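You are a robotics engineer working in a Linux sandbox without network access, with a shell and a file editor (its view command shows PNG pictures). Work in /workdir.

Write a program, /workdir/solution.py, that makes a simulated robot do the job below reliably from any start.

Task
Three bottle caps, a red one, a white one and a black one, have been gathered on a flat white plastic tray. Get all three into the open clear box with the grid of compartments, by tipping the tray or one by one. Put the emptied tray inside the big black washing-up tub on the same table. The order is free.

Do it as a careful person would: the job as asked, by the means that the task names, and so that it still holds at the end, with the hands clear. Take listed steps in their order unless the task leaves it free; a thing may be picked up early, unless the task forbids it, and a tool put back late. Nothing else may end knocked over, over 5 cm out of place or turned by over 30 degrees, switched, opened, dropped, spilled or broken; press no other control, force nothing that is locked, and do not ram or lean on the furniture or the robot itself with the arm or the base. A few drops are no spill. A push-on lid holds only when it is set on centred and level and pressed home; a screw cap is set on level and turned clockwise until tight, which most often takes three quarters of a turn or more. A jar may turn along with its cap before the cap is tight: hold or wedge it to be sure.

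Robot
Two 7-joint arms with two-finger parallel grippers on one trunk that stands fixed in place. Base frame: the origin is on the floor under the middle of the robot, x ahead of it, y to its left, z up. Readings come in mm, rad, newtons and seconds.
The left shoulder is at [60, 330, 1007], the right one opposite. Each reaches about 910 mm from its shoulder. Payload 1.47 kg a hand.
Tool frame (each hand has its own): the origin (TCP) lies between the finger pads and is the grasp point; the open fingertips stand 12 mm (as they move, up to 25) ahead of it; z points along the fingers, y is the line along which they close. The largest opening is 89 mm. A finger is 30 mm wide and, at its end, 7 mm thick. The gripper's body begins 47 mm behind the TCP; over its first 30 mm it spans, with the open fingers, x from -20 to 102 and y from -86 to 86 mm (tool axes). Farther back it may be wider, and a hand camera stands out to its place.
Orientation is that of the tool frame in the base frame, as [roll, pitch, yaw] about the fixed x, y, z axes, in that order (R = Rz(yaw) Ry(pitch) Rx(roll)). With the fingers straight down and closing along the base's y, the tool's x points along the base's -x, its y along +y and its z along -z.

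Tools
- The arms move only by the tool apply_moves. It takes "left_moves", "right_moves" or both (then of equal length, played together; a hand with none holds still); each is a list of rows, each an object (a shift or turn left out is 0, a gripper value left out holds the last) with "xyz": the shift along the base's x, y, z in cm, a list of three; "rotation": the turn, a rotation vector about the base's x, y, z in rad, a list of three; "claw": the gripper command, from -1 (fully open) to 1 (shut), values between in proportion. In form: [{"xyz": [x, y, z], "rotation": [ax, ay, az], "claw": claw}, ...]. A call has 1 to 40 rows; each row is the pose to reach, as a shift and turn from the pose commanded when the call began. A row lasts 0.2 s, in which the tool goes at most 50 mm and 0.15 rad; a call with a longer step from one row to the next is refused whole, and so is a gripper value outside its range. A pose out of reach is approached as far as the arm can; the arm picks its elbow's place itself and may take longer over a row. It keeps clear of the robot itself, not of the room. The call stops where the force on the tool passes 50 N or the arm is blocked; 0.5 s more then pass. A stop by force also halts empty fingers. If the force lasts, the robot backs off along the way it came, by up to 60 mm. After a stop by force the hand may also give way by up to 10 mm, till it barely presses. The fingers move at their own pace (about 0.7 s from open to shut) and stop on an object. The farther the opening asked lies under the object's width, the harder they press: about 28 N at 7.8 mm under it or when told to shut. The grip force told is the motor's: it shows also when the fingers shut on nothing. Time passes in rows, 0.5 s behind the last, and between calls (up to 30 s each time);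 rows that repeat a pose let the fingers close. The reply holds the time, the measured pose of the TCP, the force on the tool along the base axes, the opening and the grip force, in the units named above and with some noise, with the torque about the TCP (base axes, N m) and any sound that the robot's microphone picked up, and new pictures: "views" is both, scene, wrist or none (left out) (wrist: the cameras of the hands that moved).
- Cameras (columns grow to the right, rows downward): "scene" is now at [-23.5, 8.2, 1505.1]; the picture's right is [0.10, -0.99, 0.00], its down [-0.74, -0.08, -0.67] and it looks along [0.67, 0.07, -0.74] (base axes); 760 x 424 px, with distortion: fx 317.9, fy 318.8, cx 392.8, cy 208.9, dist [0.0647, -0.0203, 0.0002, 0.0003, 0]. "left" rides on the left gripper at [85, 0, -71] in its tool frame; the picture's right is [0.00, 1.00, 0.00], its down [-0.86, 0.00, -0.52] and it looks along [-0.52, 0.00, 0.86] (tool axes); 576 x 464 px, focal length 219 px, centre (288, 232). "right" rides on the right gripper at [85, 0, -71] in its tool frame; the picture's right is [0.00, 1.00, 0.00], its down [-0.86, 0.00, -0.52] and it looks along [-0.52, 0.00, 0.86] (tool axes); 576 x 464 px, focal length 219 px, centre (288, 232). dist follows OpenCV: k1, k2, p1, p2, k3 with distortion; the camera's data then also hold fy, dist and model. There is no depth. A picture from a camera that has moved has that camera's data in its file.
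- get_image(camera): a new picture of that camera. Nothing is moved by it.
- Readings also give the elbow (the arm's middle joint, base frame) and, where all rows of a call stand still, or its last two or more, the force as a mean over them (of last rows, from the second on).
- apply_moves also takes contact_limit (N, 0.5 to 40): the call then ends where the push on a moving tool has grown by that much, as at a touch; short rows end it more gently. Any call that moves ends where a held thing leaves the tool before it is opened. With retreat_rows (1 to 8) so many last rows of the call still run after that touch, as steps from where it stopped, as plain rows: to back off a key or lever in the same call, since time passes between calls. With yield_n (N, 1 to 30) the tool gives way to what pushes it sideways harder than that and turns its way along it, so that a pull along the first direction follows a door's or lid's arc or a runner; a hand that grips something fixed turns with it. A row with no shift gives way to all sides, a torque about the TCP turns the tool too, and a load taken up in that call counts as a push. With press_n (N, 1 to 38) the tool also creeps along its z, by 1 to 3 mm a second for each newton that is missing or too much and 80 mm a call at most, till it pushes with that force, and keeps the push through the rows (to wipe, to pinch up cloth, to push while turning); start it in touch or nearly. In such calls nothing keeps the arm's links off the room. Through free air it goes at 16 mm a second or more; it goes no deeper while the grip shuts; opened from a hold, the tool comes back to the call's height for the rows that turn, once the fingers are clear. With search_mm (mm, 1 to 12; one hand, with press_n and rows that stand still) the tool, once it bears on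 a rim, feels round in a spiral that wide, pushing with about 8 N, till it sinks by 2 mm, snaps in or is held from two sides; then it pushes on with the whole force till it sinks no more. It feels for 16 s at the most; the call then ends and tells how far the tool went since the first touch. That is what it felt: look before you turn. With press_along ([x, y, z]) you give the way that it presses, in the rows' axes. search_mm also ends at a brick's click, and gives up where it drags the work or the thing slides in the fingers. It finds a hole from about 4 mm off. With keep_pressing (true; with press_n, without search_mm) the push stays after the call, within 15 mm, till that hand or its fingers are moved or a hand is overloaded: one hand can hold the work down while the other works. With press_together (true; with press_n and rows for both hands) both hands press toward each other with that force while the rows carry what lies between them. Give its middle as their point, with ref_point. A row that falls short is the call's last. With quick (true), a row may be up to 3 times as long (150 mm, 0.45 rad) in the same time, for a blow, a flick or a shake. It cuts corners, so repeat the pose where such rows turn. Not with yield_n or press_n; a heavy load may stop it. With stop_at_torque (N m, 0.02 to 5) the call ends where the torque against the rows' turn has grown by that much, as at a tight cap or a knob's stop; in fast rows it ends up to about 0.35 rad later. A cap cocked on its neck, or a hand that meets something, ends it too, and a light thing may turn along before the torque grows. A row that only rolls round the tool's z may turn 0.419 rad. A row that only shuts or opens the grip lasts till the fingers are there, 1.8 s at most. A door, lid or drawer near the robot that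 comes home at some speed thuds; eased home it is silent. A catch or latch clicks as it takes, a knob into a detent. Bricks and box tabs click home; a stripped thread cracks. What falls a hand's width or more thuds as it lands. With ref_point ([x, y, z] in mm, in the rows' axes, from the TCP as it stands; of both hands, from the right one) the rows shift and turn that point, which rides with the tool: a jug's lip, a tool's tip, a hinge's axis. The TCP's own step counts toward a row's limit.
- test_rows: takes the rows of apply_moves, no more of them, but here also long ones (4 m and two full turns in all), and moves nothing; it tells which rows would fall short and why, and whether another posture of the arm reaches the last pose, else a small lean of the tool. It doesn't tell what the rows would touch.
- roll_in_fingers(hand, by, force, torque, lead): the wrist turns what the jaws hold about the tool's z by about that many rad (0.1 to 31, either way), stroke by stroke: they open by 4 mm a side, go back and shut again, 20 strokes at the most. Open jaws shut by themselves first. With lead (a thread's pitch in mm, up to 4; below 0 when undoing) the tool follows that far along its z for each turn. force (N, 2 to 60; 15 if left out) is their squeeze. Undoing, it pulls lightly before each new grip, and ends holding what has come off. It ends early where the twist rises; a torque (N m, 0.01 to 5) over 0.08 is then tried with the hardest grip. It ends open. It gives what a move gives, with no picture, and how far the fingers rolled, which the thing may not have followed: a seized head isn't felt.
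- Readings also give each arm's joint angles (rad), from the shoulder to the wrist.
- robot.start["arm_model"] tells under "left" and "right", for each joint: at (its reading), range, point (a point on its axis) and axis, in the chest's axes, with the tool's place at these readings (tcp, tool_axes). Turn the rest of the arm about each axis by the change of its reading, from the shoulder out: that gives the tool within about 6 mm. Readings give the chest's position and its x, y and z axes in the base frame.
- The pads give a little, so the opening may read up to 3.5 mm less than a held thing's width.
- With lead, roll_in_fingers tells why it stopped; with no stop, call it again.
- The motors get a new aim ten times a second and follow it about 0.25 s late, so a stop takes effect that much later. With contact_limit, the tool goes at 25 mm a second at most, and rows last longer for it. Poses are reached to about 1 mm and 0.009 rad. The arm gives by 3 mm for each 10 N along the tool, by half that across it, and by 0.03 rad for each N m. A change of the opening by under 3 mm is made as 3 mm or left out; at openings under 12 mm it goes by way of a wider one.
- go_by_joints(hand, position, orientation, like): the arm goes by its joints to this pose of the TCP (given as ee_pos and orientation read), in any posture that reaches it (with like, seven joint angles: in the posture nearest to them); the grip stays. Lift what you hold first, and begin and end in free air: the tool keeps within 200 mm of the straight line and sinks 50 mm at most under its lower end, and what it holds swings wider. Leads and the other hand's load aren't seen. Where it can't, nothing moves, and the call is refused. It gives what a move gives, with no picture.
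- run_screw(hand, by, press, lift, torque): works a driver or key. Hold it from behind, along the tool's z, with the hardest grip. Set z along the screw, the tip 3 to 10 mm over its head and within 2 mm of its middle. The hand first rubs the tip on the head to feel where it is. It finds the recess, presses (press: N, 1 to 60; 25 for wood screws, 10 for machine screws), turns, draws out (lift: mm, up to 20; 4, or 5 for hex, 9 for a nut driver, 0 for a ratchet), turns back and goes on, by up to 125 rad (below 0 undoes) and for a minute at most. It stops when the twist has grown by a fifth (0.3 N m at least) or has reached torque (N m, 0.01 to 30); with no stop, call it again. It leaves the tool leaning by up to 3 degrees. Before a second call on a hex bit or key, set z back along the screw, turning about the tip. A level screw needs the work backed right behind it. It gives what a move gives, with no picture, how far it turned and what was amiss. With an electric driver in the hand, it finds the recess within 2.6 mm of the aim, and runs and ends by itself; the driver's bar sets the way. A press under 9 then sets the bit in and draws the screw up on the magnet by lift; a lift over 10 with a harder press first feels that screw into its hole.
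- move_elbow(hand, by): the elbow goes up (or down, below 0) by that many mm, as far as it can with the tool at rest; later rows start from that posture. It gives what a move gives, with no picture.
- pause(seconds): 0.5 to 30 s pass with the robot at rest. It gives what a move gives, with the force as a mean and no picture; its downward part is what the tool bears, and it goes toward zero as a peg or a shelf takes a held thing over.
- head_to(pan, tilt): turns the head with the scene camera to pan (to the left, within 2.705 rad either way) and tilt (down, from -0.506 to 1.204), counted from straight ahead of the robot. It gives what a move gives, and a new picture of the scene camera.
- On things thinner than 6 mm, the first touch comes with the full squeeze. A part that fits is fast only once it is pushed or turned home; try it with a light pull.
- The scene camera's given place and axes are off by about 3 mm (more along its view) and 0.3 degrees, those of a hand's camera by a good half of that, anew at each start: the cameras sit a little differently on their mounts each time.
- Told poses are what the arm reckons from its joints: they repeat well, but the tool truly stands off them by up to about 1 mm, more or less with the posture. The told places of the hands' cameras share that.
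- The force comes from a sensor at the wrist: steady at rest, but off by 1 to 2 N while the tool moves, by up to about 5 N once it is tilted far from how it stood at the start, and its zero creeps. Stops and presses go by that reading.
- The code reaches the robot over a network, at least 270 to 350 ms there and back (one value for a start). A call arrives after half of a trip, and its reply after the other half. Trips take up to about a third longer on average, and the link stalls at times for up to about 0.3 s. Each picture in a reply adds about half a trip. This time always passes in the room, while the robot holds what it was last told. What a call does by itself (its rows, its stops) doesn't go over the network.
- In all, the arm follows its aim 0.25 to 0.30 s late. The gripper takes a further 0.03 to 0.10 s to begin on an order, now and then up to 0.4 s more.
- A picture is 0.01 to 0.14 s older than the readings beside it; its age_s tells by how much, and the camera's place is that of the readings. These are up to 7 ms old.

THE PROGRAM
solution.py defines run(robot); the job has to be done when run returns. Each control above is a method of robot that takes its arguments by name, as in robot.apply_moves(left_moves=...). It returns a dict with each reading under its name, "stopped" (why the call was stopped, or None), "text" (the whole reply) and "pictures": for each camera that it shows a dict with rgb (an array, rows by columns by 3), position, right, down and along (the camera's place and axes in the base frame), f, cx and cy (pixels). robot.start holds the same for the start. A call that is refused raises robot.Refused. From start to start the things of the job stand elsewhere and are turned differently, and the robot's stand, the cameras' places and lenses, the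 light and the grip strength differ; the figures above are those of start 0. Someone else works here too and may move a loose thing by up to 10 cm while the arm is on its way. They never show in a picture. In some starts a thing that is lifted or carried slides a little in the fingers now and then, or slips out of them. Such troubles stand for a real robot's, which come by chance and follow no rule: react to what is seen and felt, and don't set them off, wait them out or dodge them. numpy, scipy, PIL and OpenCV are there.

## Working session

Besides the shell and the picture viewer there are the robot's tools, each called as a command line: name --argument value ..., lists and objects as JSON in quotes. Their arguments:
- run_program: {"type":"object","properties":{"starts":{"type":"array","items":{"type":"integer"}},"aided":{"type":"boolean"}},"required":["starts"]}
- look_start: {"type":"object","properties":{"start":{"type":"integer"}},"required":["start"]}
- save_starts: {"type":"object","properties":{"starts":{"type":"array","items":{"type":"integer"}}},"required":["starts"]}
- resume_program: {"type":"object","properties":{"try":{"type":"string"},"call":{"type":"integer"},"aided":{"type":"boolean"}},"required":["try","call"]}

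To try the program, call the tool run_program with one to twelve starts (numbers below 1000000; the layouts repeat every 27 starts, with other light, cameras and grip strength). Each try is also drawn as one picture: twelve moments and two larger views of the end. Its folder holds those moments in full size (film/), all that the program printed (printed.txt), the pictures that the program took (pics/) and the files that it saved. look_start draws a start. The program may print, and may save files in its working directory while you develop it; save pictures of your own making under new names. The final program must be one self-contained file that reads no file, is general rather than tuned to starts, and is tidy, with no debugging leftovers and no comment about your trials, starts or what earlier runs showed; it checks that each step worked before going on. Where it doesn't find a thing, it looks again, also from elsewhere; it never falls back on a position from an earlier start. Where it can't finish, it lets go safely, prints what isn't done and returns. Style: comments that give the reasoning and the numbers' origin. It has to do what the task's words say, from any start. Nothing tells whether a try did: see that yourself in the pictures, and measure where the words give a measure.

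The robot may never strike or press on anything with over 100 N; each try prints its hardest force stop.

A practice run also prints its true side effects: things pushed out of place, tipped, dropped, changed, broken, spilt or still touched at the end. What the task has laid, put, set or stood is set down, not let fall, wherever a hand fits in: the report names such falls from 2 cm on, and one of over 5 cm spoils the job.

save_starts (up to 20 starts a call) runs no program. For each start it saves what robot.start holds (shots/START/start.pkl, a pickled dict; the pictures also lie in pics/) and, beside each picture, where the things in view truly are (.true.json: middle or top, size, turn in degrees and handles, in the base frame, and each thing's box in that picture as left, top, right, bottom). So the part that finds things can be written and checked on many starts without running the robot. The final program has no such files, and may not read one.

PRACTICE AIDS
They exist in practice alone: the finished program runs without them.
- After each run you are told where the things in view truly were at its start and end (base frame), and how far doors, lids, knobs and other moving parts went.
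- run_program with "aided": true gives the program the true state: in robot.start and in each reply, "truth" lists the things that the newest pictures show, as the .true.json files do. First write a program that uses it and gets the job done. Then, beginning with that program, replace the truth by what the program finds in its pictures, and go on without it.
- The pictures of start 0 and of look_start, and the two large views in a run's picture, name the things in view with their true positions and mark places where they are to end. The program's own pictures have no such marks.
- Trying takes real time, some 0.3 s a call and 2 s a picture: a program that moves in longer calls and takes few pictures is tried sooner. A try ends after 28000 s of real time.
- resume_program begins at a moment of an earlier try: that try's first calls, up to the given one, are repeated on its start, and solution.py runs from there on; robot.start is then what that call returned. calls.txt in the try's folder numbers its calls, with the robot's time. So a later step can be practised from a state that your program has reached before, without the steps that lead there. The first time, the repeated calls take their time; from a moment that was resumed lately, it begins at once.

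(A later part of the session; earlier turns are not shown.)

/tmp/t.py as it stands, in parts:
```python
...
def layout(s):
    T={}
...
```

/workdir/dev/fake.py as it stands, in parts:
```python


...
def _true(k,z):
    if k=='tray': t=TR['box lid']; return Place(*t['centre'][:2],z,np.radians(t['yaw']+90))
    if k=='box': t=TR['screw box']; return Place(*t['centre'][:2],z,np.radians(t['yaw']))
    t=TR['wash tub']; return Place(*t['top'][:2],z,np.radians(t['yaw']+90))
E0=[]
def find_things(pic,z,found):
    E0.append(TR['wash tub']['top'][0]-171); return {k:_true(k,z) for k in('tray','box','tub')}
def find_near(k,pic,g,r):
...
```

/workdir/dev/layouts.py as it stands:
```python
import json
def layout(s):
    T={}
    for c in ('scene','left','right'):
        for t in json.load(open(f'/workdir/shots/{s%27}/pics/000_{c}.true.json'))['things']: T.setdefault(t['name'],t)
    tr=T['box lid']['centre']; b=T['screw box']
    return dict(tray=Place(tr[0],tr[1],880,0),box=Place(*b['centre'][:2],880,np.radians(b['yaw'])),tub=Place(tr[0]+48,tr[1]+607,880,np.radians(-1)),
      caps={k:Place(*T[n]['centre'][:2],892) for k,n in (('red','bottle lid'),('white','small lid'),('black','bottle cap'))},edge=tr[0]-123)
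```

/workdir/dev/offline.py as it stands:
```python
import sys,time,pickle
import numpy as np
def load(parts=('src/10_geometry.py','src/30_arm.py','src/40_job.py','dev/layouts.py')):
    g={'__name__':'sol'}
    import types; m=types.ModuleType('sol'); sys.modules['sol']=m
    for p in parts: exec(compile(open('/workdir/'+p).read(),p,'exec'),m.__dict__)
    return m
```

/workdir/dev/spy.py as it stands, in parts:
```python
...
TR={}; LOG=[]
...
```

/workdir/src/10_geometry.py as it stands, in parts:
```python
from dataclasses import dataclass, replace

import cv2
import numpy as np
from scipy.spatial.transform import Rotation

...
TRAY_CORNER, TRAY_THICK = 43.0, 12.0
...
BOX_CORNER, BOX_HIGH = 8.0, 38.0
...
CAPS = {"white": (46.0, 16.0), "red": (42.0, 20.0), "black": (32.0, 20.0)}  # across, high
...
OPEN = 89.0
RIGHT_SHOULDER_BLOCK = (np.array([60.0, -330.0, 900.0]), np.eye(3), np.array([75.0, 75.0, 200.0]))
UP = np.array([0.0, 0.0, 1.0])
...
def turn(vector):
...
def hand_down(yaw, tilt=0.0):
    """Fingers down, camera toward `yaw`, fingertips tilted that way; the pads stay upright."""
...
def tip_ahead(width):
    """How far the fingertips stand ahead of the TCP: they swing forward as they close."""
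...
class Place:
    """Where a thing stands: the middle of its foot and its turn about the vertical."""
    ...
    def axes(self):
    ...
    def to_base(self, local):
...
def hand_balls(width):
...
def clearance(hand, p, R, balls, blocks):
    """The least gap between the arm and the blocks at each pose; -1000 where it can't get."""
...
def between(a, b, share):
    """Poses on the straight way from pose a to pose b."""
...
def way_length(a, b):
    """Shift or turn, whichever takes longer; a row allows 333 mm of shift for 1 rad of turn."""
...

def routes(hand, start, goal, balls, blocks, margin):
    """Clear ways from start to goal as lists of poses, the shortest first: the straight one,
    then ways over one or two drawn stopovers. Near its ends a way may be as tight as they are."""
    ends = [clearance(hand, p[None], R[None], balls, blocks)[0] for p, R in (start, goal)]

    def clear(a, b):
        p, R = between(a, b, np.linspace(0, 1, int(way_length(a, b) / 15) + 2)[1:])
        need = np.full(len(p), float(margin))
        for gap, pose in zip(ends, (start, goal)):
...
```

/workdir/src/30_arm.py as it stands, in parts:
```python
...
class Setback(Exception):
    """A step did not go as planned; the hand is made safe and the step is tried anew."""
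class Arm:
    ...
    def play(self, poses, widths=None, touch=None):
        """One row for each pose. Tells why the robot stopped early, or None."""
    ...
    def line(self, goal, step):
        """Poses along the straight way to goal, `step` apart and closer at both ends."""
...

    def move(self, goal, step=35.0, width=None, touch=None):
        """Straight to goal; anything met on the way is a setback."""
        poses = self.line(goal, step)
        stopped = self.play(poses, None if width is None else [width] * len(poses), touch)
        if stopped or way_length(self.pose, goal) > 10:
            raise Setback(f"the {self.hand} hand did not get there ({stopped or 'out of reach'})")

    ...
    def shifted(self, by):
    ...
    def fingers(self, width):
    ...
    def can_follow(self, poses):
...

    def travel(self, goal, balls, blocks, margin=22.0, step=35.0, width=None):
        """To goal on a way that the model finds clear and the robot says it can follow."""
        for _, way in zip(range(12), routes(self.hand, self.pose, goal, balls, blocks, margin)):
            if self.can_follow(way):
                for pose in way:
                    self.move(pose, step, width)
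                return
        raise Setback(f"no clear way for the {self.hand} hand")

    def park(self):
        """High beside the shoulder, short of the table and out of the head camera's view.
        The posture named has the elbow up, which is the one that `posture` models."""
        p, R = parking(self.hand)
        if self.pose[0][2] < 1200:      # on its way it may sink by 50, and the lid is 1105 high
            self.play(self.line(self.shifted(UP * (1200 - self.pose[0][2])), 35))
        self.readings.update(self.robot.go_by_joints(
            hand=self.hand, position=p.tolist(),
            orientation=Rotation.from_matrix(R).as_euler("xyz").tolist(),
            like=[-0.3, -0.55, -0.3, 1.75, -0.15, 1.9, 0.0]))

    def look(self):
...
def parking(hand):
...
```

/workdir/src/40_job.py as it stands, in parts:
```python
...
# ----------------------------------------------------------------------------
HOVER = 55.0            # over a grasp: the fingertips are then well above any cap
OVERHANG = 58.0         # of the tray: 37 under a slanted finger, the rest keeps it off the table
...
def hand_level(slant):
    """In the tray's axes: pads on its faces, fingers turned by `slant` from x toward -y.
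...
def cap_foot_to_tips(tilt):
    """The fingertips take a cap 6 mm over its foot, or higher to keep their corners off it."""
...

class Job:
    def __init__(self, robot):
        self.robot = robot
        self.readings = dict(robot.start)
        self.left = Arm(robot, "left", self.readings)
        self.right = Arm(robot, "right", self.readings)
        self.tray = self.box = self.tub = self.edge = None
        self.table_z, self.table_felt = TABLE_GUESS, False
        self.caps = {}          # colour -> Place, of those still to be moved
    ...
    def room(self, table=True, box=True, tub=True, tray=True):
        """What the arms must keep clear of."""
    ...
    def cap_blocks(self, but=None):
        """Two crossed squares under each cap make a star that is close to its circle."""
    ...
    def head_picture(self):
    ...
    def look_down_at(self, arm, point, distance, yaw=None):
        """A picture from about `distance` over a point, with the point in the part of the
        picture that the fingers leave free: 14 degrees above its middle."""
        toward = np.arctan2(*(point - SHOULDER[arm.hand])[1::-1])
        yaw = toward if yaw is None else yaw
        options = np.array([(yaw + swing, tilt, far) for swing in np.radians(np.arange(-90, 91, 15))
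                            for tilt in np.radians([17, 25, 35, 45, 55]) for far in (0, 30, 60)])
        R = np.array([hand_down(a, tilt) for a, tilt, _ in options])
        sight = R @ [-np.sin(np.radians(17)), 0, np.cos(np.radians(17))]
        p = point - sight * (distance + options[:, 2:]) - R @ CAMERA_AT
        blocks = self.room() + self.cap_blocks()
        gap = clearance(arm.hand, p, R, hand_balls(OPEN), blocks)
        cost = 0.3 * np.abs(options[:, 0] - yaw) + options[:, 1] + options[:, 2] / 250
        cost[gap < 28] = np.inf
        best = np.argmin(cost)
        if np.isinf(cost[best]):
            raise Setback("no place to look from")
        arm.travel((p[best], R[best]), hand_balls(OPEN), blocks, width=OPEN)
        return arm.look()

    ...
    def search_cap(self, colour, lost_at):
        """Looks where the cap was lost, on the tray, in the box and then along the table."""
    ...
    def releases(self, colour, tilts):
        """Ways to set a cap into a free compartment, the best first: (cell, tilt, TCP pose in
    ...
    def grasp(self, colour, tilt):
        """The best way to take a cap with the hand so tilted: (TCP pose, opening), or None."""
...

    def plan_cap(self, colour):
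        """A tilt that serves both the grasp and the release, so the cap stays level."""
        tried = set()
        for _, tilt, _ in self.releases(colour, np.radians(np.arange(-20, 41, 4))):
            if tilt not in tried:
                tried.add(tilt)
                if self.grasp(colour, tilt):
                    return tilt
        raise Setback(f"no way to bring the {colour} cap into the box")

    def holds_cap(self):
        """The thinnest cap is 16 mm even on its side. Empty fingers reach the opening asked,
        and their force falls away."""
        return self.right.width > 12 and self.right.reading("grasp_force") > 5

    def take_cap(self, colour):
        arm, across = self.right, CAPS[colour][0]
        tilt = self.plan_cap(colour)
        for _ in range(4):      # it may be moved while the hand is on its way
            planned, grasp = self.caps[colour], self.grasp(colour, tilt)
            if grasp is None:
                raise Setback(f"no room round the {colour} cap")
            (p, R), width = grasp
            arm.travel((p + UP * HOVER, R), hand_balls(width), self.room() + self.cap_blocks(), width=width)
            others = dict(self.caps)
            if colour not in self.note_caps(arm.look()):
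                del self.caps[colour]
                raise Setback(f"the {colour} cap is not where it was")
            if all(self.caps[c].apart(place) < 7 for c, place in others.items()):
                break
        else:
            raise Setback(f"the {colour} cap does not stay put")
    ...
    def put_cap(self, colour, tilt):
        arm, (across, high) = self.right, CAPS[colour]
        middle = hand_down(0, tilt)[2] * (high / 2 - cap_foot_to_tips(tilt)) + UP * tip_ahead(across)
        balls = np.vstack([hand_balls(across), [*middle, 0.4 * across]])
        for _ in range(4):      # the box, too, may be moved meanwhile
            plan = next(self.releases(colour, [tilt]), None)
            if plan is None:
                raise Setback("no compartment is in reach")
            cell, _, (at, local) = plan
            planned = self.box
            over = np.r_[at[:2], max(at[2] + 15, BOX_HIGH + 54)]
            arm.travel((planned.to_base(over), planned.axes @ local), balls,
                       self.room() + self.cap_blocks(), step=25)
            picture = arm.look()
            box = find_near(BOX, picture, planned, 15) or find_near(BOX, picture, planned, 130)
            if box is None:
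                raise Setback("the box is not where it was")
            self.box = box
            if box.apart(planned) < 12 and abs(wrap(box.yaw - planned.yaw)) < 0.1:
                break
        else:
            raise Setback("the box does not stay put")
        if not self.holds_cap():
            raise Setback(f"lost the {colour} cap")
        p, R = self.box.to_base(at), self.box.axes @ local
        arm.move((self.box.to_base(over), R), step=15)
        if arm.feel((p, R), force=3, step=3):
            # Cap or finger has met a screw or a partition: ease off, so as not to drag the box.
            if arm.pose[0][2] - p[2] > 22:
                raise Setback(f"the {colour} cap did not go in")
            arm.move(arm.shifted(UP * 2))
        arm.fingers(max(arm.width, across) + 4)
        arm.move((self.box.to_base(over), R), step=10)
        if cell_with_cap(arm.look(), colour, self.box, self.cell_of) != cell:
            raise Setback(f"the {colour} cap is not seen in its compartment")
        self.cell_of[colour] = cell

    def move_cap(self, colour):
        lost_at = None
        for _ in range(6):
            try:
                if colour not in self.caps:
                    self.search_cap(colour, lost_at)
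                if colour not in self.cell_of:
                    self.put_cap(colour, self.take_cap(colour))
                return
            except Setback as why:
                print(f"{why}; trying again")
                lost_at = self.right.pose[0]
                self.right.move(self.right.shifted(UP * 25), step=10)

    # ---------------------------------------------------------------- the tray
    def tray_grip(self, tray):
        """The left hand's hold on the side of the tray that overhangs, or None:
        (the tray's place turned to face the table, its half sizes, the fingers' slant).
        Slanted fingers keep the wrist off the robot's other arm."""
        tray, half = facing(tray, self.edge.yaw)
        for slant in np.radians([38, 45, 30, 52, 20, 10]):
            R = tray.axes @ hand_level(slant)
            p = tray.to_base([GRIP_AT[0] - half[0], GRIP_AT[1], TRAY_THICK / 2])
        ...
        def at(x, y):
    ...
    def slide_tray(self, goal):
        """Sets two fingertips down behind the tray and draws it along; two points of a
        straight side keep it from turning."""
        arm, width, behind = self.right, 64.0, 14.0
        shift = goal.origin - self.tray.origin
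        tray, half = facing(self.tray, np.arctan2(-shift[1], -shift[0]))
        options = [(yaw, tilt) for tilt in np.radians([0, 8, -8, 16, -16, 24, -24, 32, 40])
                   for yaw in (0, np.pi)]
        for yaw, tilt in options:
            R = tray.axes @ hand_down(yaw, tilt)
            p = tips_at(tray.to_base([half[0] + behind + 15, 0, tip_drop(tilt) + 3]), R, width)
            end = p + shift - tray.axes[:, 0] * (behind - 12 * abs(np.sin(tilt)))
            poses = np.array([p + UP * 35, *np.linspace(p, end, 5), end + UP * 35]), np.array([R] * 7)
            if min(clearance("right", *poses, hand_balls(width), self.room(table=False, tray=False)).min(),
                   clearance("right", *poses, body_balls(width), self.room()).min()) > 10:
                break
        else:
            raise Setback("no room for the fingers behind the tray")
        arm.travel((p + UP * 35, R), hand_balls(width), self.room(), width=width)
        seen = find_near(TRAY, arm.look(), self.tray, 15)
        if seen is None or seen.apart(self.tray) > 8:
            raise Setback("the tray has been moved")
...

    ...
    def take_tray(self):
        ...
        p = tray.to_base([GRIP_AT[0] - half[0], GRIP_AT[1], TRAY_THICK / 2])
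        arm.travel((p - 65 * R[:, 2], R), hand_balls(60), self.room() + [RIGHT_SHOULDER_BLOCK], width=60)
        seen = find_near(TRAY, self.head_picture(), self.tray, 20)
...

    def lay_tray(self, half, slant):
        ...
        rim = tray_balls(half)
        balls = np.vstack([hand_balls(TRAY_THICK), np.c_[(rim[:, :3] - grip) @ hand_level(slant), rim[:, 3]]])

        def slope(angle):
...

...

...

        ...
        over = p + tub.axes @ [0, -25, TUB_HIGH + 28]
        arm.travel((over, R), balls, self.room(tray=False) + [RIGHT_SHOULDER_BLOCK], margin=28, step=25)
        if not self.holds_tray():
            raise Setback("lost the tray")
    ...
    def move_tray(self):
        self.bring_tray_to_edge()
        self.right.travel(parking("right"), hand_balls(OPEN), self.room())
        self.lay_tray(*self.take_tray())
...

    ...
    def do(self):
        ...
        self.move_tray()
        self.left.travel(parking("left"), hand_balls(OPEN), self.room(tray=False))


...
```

```bash
cd /workdir && python3 - <<'EOF'
s=open('src/10_geometry.py').read()
i=s.index('def routes(')
s=s[:i]+'''def route(hand, start, goal, balls, blocks, margin, seed=0):
    """A clear way from start to goal as a list of poses, or None. If the straight way is
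    blocked, poses are drawn round it, each is joined to its neighbours, and the shortest chain
    of clear joins is taken. Near its ends a way may be as tight as they are."""
    ends = [(p, clearance(hand, p[None], R[None], balls, blocks)[0]) for p, R in (start, goal)]

    def free(p, R):
        need = np.minimum.reduce([gap - 1.5 + 0.1 * np.linalg.norm(p - end, axis=1) for end, gap in ends])
        return clearance(hand, p, R, balls, blocks) >= np.clip(need, -20, margin)

    def clear(a, b):
        return free(*between(a, b, np.linspace(0, 1, int(way_length(a, b) / 15) + 2)[1:])).all()

    if clear(start, goal):
        return [goal]
    draw = np.random.default_rng(seed)
    p, R = between(start, goal, np.clip(draw.uniform(-0.3, 1.3, 5000), 0, 1))
    spread = draw.uniform(0.05, 1, (len(p), 1))
    p = p + spread * draw.uniform([-300, -220, -40], [180, 220, 280], p.shape)
    R = turn(spread * draw.normal(0, [0.25, 0.25, 0.6], p.shape)) @ R
    stops = [start, goal] + list(compress(zip(p, R), free(p, R)))[:1200]
    # Two turns that differ by 1 rad lie 1.4 apart as matrices; it counts as 333 mm.
    spots = np.array([np.r_[p, 235 * R.ravel()] for p, R in stops])
    neighbours = cKDTree(spots).query(spots, min(24, len(stops)))
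    came_from, queue = {}, [(0.0, 0.0, 0, 0)]
    while queue and 1 not in came_from:     # A*; a join is tested only when its turn comes
        _, length, here, before = heapq.heappop(queue)
        if here in came_from or (here and not clear(stops[before], stops[here])):
            continue
        came_from[here] = before
        left = np.linalg.norm(spots - spots[1], axis=1)
        for apart, there in [*zip(neighbours[0][here], neighbours[1][here]), (left[here], 1)]:
            if there not in came_from:
                heapq.heappush(queue, (length + apart + 1.5 * left[there], length + apart, there, here))
    if 1 not in came_from:
        return None
    chain = [1]
    while chain[0]:
        chain.insert(0, came_from[chain[0]])
    way = []
    while len(chain) > 1:       # skip every stop that can be skipped
        far = next(k for k in range(len(chain) - 1, 0, -1) if k == 1 or clear(stops[chain[0]], stops[chain[k]]))
        chain = chain[far:]
        way.append(stops[chain[0]])
    return way
'''
s=s.replace('from dataclasses import dataclass, replace\n','import heapq\nfrom dataclasses import dataclass, replace\nfrom itertools import compress\n').replace('from scipy.spatial.transform','from scipy.spatial import cKDTree\nfrom scipy.spatial.transform')
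open('src/10_geometry.py','w').write(s)
s=open('src/30_arm.py').read()
s=s.replace('''        for _, way in zip(range(12), routes(self.hand, self.pose, goal, balls, blocks, margin)):
            if self.can_follow(way):
''','''        for seed in range(4):
            way = route(self.hand, self.pose, goal, balls, blocks, margin - 2 * seed, seed)
            if way and self.can_follow(way):
''')
open('src/30_arm.py','w').write(s)
EOF
cat > /tmp/t2.py <<'EOF'
import sys; sys.path.insert(0,'/workdir/dev')
from offline import *
S=load()
class Rb: start={}
for s in map(int,sys.argv[1:]):
  j=S.Job(Rb()); L=S.layout(s); j.tray,j.box,j.tub,j.caps=L['tray'],L['box'],L['tub'],L['caps']; j.edge=S.Place(L['edge'],0,880)
  cur=None;out=[]
  for c in S.CAPS:
    t=time.time()
    tilt=j.plan_cap(c); (p,R),w=j.grasp(c,tilt); hov=(p+S.UP*55,R)
    w0=S.route('right',cur,hov,S.hand_balls(w),j.room()+j.cap_blocks(),22) if cur else []
    del j.caps[c]
    cell,_,(at,local)=next(j.releases(c,[tilt]))
    over=np.r_[at[:2],max(at[2]+15,92)]; cur=(j.box.to_base(over),j.box.axes@local)
    across,high=S.CAPS[c]
    middle = S.hand_down(0, tilt)[2] * (high / 2 - S.cap_foot_to_tips(tilt)) + S.UP * S.tip_ahead(across)
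    balls = np.vstack([S.hand_balls(across), [*middle, 0.4 * across]])
    w1=S.route('right',hov,cur,balls,j.room()+j.cap_blocks(),22)
    j.cell_of[c]=cell
    out.append(f"{c[0]} tilt {np.degrees(tilt):3.0f} cell {cell} z {at[2]:.0f} ways {w0 and len(w0)} {w1 and len(w1)} top {w1 and max(a[0][2] for a in w1).round()} {time.time()-t:.1f}s")
  print(s,' | '.join(out),flush=True)
EOF
export OMP_NUM_THREADS=1; python3 /tmp/t2.py $(seq 0 2 26) > /tmp/a.txt & python3 /tmp/t2.py $(seq 1 2 26) > /tmp/b.txt; wait; sort -n /tmp/a.txt /tmp/b.txt
```

```text
0 w tilt   0 cell 0 z 50 ways [] 2 top 982.0 2.0s | r tilt  12 cell 1 z 53 ways 1 2 top 986.0 1.5s | b tilt -20 cell 3 z 56 ways 1 2 top 981.0 1.2s
1 w tilt   0 cell 0 z 50 ways [] 2 top 990.0 2.0s | r tilt   4 cell 1 z 51 ways 1 2 top 990.0 1.6s | b tilt  20 cell 2 z 56 ways 1 2 top 988.0 1.2s
2 w tilt   0 cell 1 z 50 ways [] 2 top 989.0 2.0s | r tilt   0 cell 2 z 50 ways 1 2 top 986.0 1.6s | b tilt  -4 cell 0 z 53 ways 2 2 top 984.0 1.7s
3 w tilt   0 cell 2 z 50 ways [] 2 top 987.0 2.0s | r tilt   4 cell 1 z 51 ways 1 2 top 984.0 1.6s | b tilt  12 cell 0 z 54 ways 1 1 top 972.0 0.9s
4 w tilt  20 cell 0 z 54 ways [] 2 top 981.0 2.1s | r tilt  16 cell 2 z 72 ways 5 6 top 1074.0 3.2s | b tilt  28 cell 1 z 66 ways 4 3 top 1074.0 2.3s
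5 w tilt   0 cell 2 z 50 ways [] 2 top 991.0 1.8s | r tilt   0 cell 1 z 50 ways 1 2 top 995.0 1.3s | b tilt   0 cell 0 z 52 ways 1 2 top 980.0 1.2s
6 w tilt   0 cell 1 z 50 ways [] 2 top 989.0 1.8s | r tilt   0 cell 0 z 50 ways 1 2 top 999.0 1.6s | b tilt  12 cell 2 z 54 ways 1 1 top 972.0 1.0s
7 w tilt  12 cell 2 z 53 ways [] 2 top 1043.0 2.0s | r tilt  24 cell 1 z 55 ways 4 4 top 1007.0 2.0s | b tilt  40 cell 5 z 58 ways 2 5 top 1025.0 1.7s
8 w tilt   0 cell 1 z 50 ways [] 2 top 990.0 1.5s | r tilt   0 cell 0 z 50 ways 1 2 top 983.0 1.5s | b tilt  12 cell 2 z 54 ways 1 1 top 972.0 0.9s
9 w tilt   0 cell 1 z 50 ways [] 2 top 981.0 1.9s | r tilt   0 cell 0 z 50 ways 1 2 top 990.0 1.5s | b tilt   8 cell 2 z 53 ways 1 2 top 982.0 1.1s
10 w tilt   0 cell 0 z 50 ways [] 2 top 998.0 1.6s | r tilt   8 cell 2 z 52 ways 1 2 top 983.0 1.3s | b tilt   4 cell 1 z 53 ways 1 2 top 980.0 1.0s
11 w tilt   0 cell 0 z 50 ways [] 2 top 1007.0 2.0s | r tilt   0 cell 1 z 50 ways 3 4 top 1056.0 3.5s | b tilt   4 cell 2 z 53 ways 4 2 top 1017.0 1.6s
12 w tilt   0 cell 2 z 50 ways [] 2 top 993.0 1.5s | r tilt   8 cell 1 z 52 ways 2 2 top 993.0 1.5s | b tilt  16 cell 0 z 55 ways 3 4 top 1006.0 1.5s
13 w tilt   4 cell 0 z 51 ways [] 2 top 990.0 1.7s | r tilt  16 cell 1 z 54 ways 1 2 top 993.0 1.6s | b tilt  32 cell 2 z 57 ways 1 2 top 983.0 1.3s
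14 w tilt   0 cell 1 z 50 ways [] 3 top 1037.0 2.3s | r tilt  -4 cell 2 z 51 ways 5 5 top 1058.0 3.1s | b tilt  16 cell 0 z 55 ways 5 3 top 1042.0 3.3s
15 w tilt   4 cell 0 z 51 ways [] 2 top 985.0 1.9s | r tilt  16 cell 1 z 54 ways 1 2 top 989.0 1.5s | b tilt -16 cell 3 z 55 ways 2 2 top 1007.0 2.0s
16 w tilt   0 cell 2 z 50 ways [] 2 top 999.0 2.0s | r tilt   0 cell 1 z 50 ways 1 2 top 989.0 1.5s | b tilt   0 cell 0 z 52 ways 1 2 top 981.0 1.2s
17 w tilt   0 cell 1 z 50 ways [] 2 top 984.0 1.6s | r tilt   0 cell 0 z 50 ways 1 2 top 983.0 1.3s | b tilt   8 cell 2 z 53 ways 1 1 top 972.0 0.7s
18 w tilt   0 cell 0 z 50 ways [] 2 top 982.0 1.9s | r tilt   8 cell 1 z 52 ways 1 2 top 991.0 1.6s | b tilt  20 cell 2 z 56 ways 1 2 top 985.0 1.2s
19 w tilt   0 cell 2 z 50 ways [] 4 top 1034.0 1.8s | r tilt   4 cell 1 z 51 ways 5 5 top 1061.0 3.6s | b tilt  16 cell 0 z 55 ways 5 4 top 1159.0 2.6s
20 w tilt  -4 cell 0 z 51 ways [] 2 top 983.0 1.9s | r tilt   0 cell 1 z 50 ways 1 2 top 998.0 1.5s | b tilt -12 cell 2 z 54 ways 1 1 top 972.0 1.0s
21 w tilt  16 cell 2 z 53 ways [] 2 top 1033.0 1.9s | r tilt  28 cell 1 z 56 ways 3 4 top 1001.0 1.8s | b tilt -20 cell 5 z 65 ways 4 3 top 1018.0 1.9s
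22 w tilt  12 cell 2 z 53 ways [] 4 top 1087.0 3.1s | r tilt  24 cell 1 z 55 ways 3 4 top 1140.0 3.9s | b tilt -16 cell 5 z 55 ways 4 None top None 4.6s
23 w tilt   0 cell 2 z 50 ways [] 3 top 1051.0 2.1s | r tilt   4 cell 1 z 51 ways 5 5 top 1041.0 2.6s | b tilt  20 cell 0 z 56 ways 4 5 top 1062.0 3.6s
24 w tilt   0 cell 2 z 50 ways [] 4 top 1033.0 2.0s | r tilt   4 cell 1 z 51 ways 4 5 top 1054.0 2.0s | b tilt -20 cell 5 z 56 ways 4 4 top 1010.0 2.7s
25 w tilt   8 cell 2 z 52 ways [] 2 top 1000.0 1.9s | r tilt  16 cell 1 z 54 ways 1 2 top 980.0 1.6s | b tilt  28 cell 0 z 57 ways 1 2 top 993.0 1.3s
26 w tilt   8 cell 2 z 52 ways [] 4 top 1052.0 3.4s | r tilt  20 cell 1 z 55 ways 4 5 top 1051.0 4.3s | b tilt  40 cell 0 z 58 ways 5 3 top 1127.0 3.6s
```

```bash
cd /workdir && python3 - <<'EOF'
s=open('src/30_arm.py').read()
i=s.index('    def travel('); j=s.index('    def park(')
s=s[:i]+'''    def travel(self, goal, blocks, width=None, load=(), margin=22.0, step=35.0):
        """To goal on a way that the model finds clear and the robot says it can follow.
        The fingers go to `width` before it if that makes the hand slimmer, else after it."""
        if width is not None and width < self.width - 3:
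            self.fingers(width)
        balls = np.vstack([hand_balls(self.width), *load])
        for seed in range(4):
            way = route(self.hand, self.pose, goal, balls, blocks, margin - 2 * seed, seed)
            if way and self.can_follow(way):
                break
        else:
            raise Setback(f"no clear way for the {self.hand} hand")
        for pose in way:
            self.move(pose, step)
        if width is not None and width > self.width + 3:
            self.fingers(width)

    def back_off(self, by):
        """A short retreat, as far as the arm can make it."""
        self.play(self.line(self.shifted(by), 10))

'''+s[j:]
s=s.replace('''    def move(self, goal, step=35.0, width=None, touch=None):
        """Straight to goal; anything met on the way is a setback."""
        poses = self.line(goal, step)
        stopped = self.play(poses, None if width is None else [width] * len(poses), touch)
''','''    def move(self, goal, step=35.0, touch=None):
        """Straight to goal; anything met on the way is a setback."""
        stopped = self.play(self.line(goal, step), touch=touch)
''')
open('src/30_arm.py','w').write(s)

s=open('src/40_job.py').read()
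s=s.replace("arm.travel((p[best], R[best]), hand_balls(OPEN), blocks, width=OPEN)","arm.travel((p[best], R[best]), blocks, OPEN)")
s=s.replace("arm.travel((p + UP * HOVER, R), hand_balls(width), self.room() + self.cap_blocks(), width=width)","arm.travel((p + UP * HOVER, R), self.room() + self.cap_blocks(), width)")
s=s.replace("arm.travel((p + UP * 35, R), hand_balls(width), self.room(), width=width)","arm.travel((p + UP * 35, R), self.room(), width)")
s=s.replace("arm.travel((p - 65 * R[:, 2], R), hand_balls(60), self.room() + [RIGHT_SHOULDER_BLOCK], width=60)","arm.travel((p - 65 * R[:, 2], R), self.room() + [RIGHT_SHOULDER_BLOCK], 60)")
s=s.replace('''self.right.travel(parking("right"), hand_balls(OPEN), self.room())''','''self.right.travel(parking("right"), self.room())''')
s=s.replace('''self.left.travel(parking("left"), hand_balls(OPEN), self.room(tray=False))''','''self.left.travel(parking("left"), self.room(tray=False))''')
s=s.replace('''        balls = np.vstack([hand_balls(TRAY_THICK), np.c_[(rim[:, :3] - grip) @ hand_level(slant), rim[:, 3]]])
''','''        load = np.c_[(rim[:, :3] - grip) @ hand_level(slant), rim[:, 3]]
''')
s=s.replace('''        arm.travel((over, R), balls, self.room(tray=False) + [RIGHT_SHOULDER_BLOCK], margin=28, step=25)
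''','''        arm.look()  #DEV
        arm.travel((over, R), self.room(tray=False) + [RIGHT_SHOULDER_BLOCK], load=load, margin=28, step=25)
        arm.look(); self.head_picture()  #DEV
''')
# plan with verified way
i=s.index('    def plan_cap('); j=s.index('    def holds_cap(')
s=s[:i]+'''    def reachable_release(self, colour, tilt, start):
        """The best release with this tilt to which a way leads from a pose, or None."""
        balls = np.vstack([hand_balls(CAPS[colour][0]), held_cap(colour, tilt)])
        blocks = self.room() + self.cap_blocks(but=colour)
        tried = set()
        for cell, _, (at, local) in self.releases(colour, [tilt]):
            if cell not in tried:
                tried.add(cell)
                if route("right", start, self.over_box(at, local), balls, blocks, 22):
                    return cell, at, local
        return None

    def over_box(self, at, local):
        """Over a release pose, with the cap 25 mm clear of the box's rim."""
        return self.box.to_base([*at[:2], max(at[2] + 15, BOX_HIGH + 56)]), self.box.axes @ local

    def plan_cap(self, colour):
        """A tilt that serves the grasp, the way and the release, so the cap arrives level."""
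        for tilt in dict.fromkeys(tilt for _, tilt, _ in self.releases(colour, TILTS)):
            grasp = self.grasp(colour, tilt)
            if grasp and self.reachable_release(colour, tilt, (grasp[0][0] + UP * HOVER, grasp[0][1])):
                return tilt
        raise Setback(f"no way to bring the {colour} cap into the box")

'''+s[j:]
i=s.index('        middle = hand_down(0, tilt)[2]'); j=s.index('            picture = arm.look()\n            box = find_near')
s=s[:i]+'''        for _ in range(4):      # the box, too, may be moved meanwhile
            plan = self.reachable_release(colour, tilt, arm.pose)
            if plan is None:
                raise Setback("no compartment is in reach")
            cell, at, local = plan
            planned = self.box
            arm.travel(self.over_box(at, local), self.room() + self.cap_blocks(),
                       load=[held_cap(colour, tilt)], step=25)
'''+s[j:]
s=s.replace("arm, (across, high) = self.right, CAPS[colour]\n        for _ in range(4):      # the box","arm, across = self.right, CAPS[colour][0]\n        for _ in range(4):      # the box")
s=s.replace("arm.move((self.box.to_base(over), R), step=15)","arm.move(self.over_box(at, local), step=15)").replace("arm.move((self.box.to_base(over), R), step=10)","arm.move(self.over_box(at, local), step=10)")
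s=s.replace('''class Job:''','''def held_cap(colour, tilt):
    """A ball for the cap, in the frame of the tool that holds it."""
    across, high = CAPS[colour]
    middle = hand_down(0, tilt)[2] * (high / 2 - cap_foot_to_tips(tilt)) + UP * tip_ahead(across)
    return np.r_[middle, 0.4 * across]


class Job:''')
s=s.replace("HOVER = 55.0            # over a grasp: the fingertips are then well above any cap","HOVER = 58.0            # over a grasp: the fingertips are then well above any cap\nTILTS = np.radians(np.arange(-20, 41, 4))   # of the hand that holds a cap")
i=s.index('    def move_cap('); j=s.index('    # ---------------------------------------------------------------- the tray')
s=s[:i]+'''    def move_cap(self, colour):
        lost_at = None
        for _ in range(6):
            try:
                if not self.holds_cap():
                    if colour not in self.caps:
                        self.search_cap(colour, lost_at)
                    if colour in self.cell_of:
                        return
                    tilt = self.take_cap(colour)
                return self.put_cap(colour, tilt)
            except Setback as why:
                print(f"{why}; trying again")
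                lost_at = self.right.pose[0]
                self.right.back_off(UP * 25)
        raise Setback("gave up")

'''+s[j:]
open('src/40_job.py','w').write(s)

s=open('dev/fake.py').read()
s=s.replace('''    t=TR['wash tub']; return Place(*t['top'][:2],z,np.radians(t['yaw']+90))''','''    if 'wash tub' in TR and 'top' in TR['wash tub']: t=TR['wash tub']; return Place(*t['top'][:2],z,np.radians(t['yaw']+90))
    return Place(E0[0]+171,E0[1]+607,z,np.radians(-1))''')
s=s.replace("E0.append(TR['wash tub']['top'][0]-171); return","E0.extend([TR['box lid']['centre'][0]-123,TR['box lid']['centre'][1]]); return")
open('dev/fake.py','w').write(s)
EOF
cat > build.sh <<'EOF'
#!/bin/bash
# build.sh fake|spy|final
cd /workdir
case $1 in
 fake) cat src/10_geometry.py dev/fake.py src/30_arm.py src/40_job.py dev/spy.py > solution.py;;
 spy) cat src/00_head.py src/10_geometry.py src/20_vision.py src/30_arm.py src/40_job.py dev/spy.py > solution.py;;
 final) cat src/00_head.py src/10_geometry.py src/20_vision.py src/30_arm.py src/40_job.py > solution.py;;
esac
python3 -m py_compile solution.py && wc -l solution.py
EOF
chmod +x build.sh; ./build.sh fake; grep -n "hand_balls(.*), self.room\|travel(" src/40_job.py
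```

```text
958 solution.py
133:        arm.travel((p[best], R[best]), blocks, OPEN)
265:            arm.travel((p + UP * HOVER, R), self.room() + self.cap_blocks(), width)
314:            arm.travel(self.over_box(at, local), self.room() + self.cap_blocks(),
411:            if min(clearance("right", *poses, hand_balls(width), self.room(table=False, tray=False)).min(),
416:        arm.travel((p + UP * 35, R), self.room(), width)
443:        arm.travel((p - 65 * R[:, 2], R), self.room() + [RIGHT_SHOULDER_BLOCK], 60)
481:        arm.travel((over, R), self.room(tray=False) + [RIGHT_SHOULDER_BLOCK], load=load, margin=28, step=25)
504:        self.right.travel(parking("right"), self.room())
518:        self.left.travel(parking("left"), self.room(tray=False))
```

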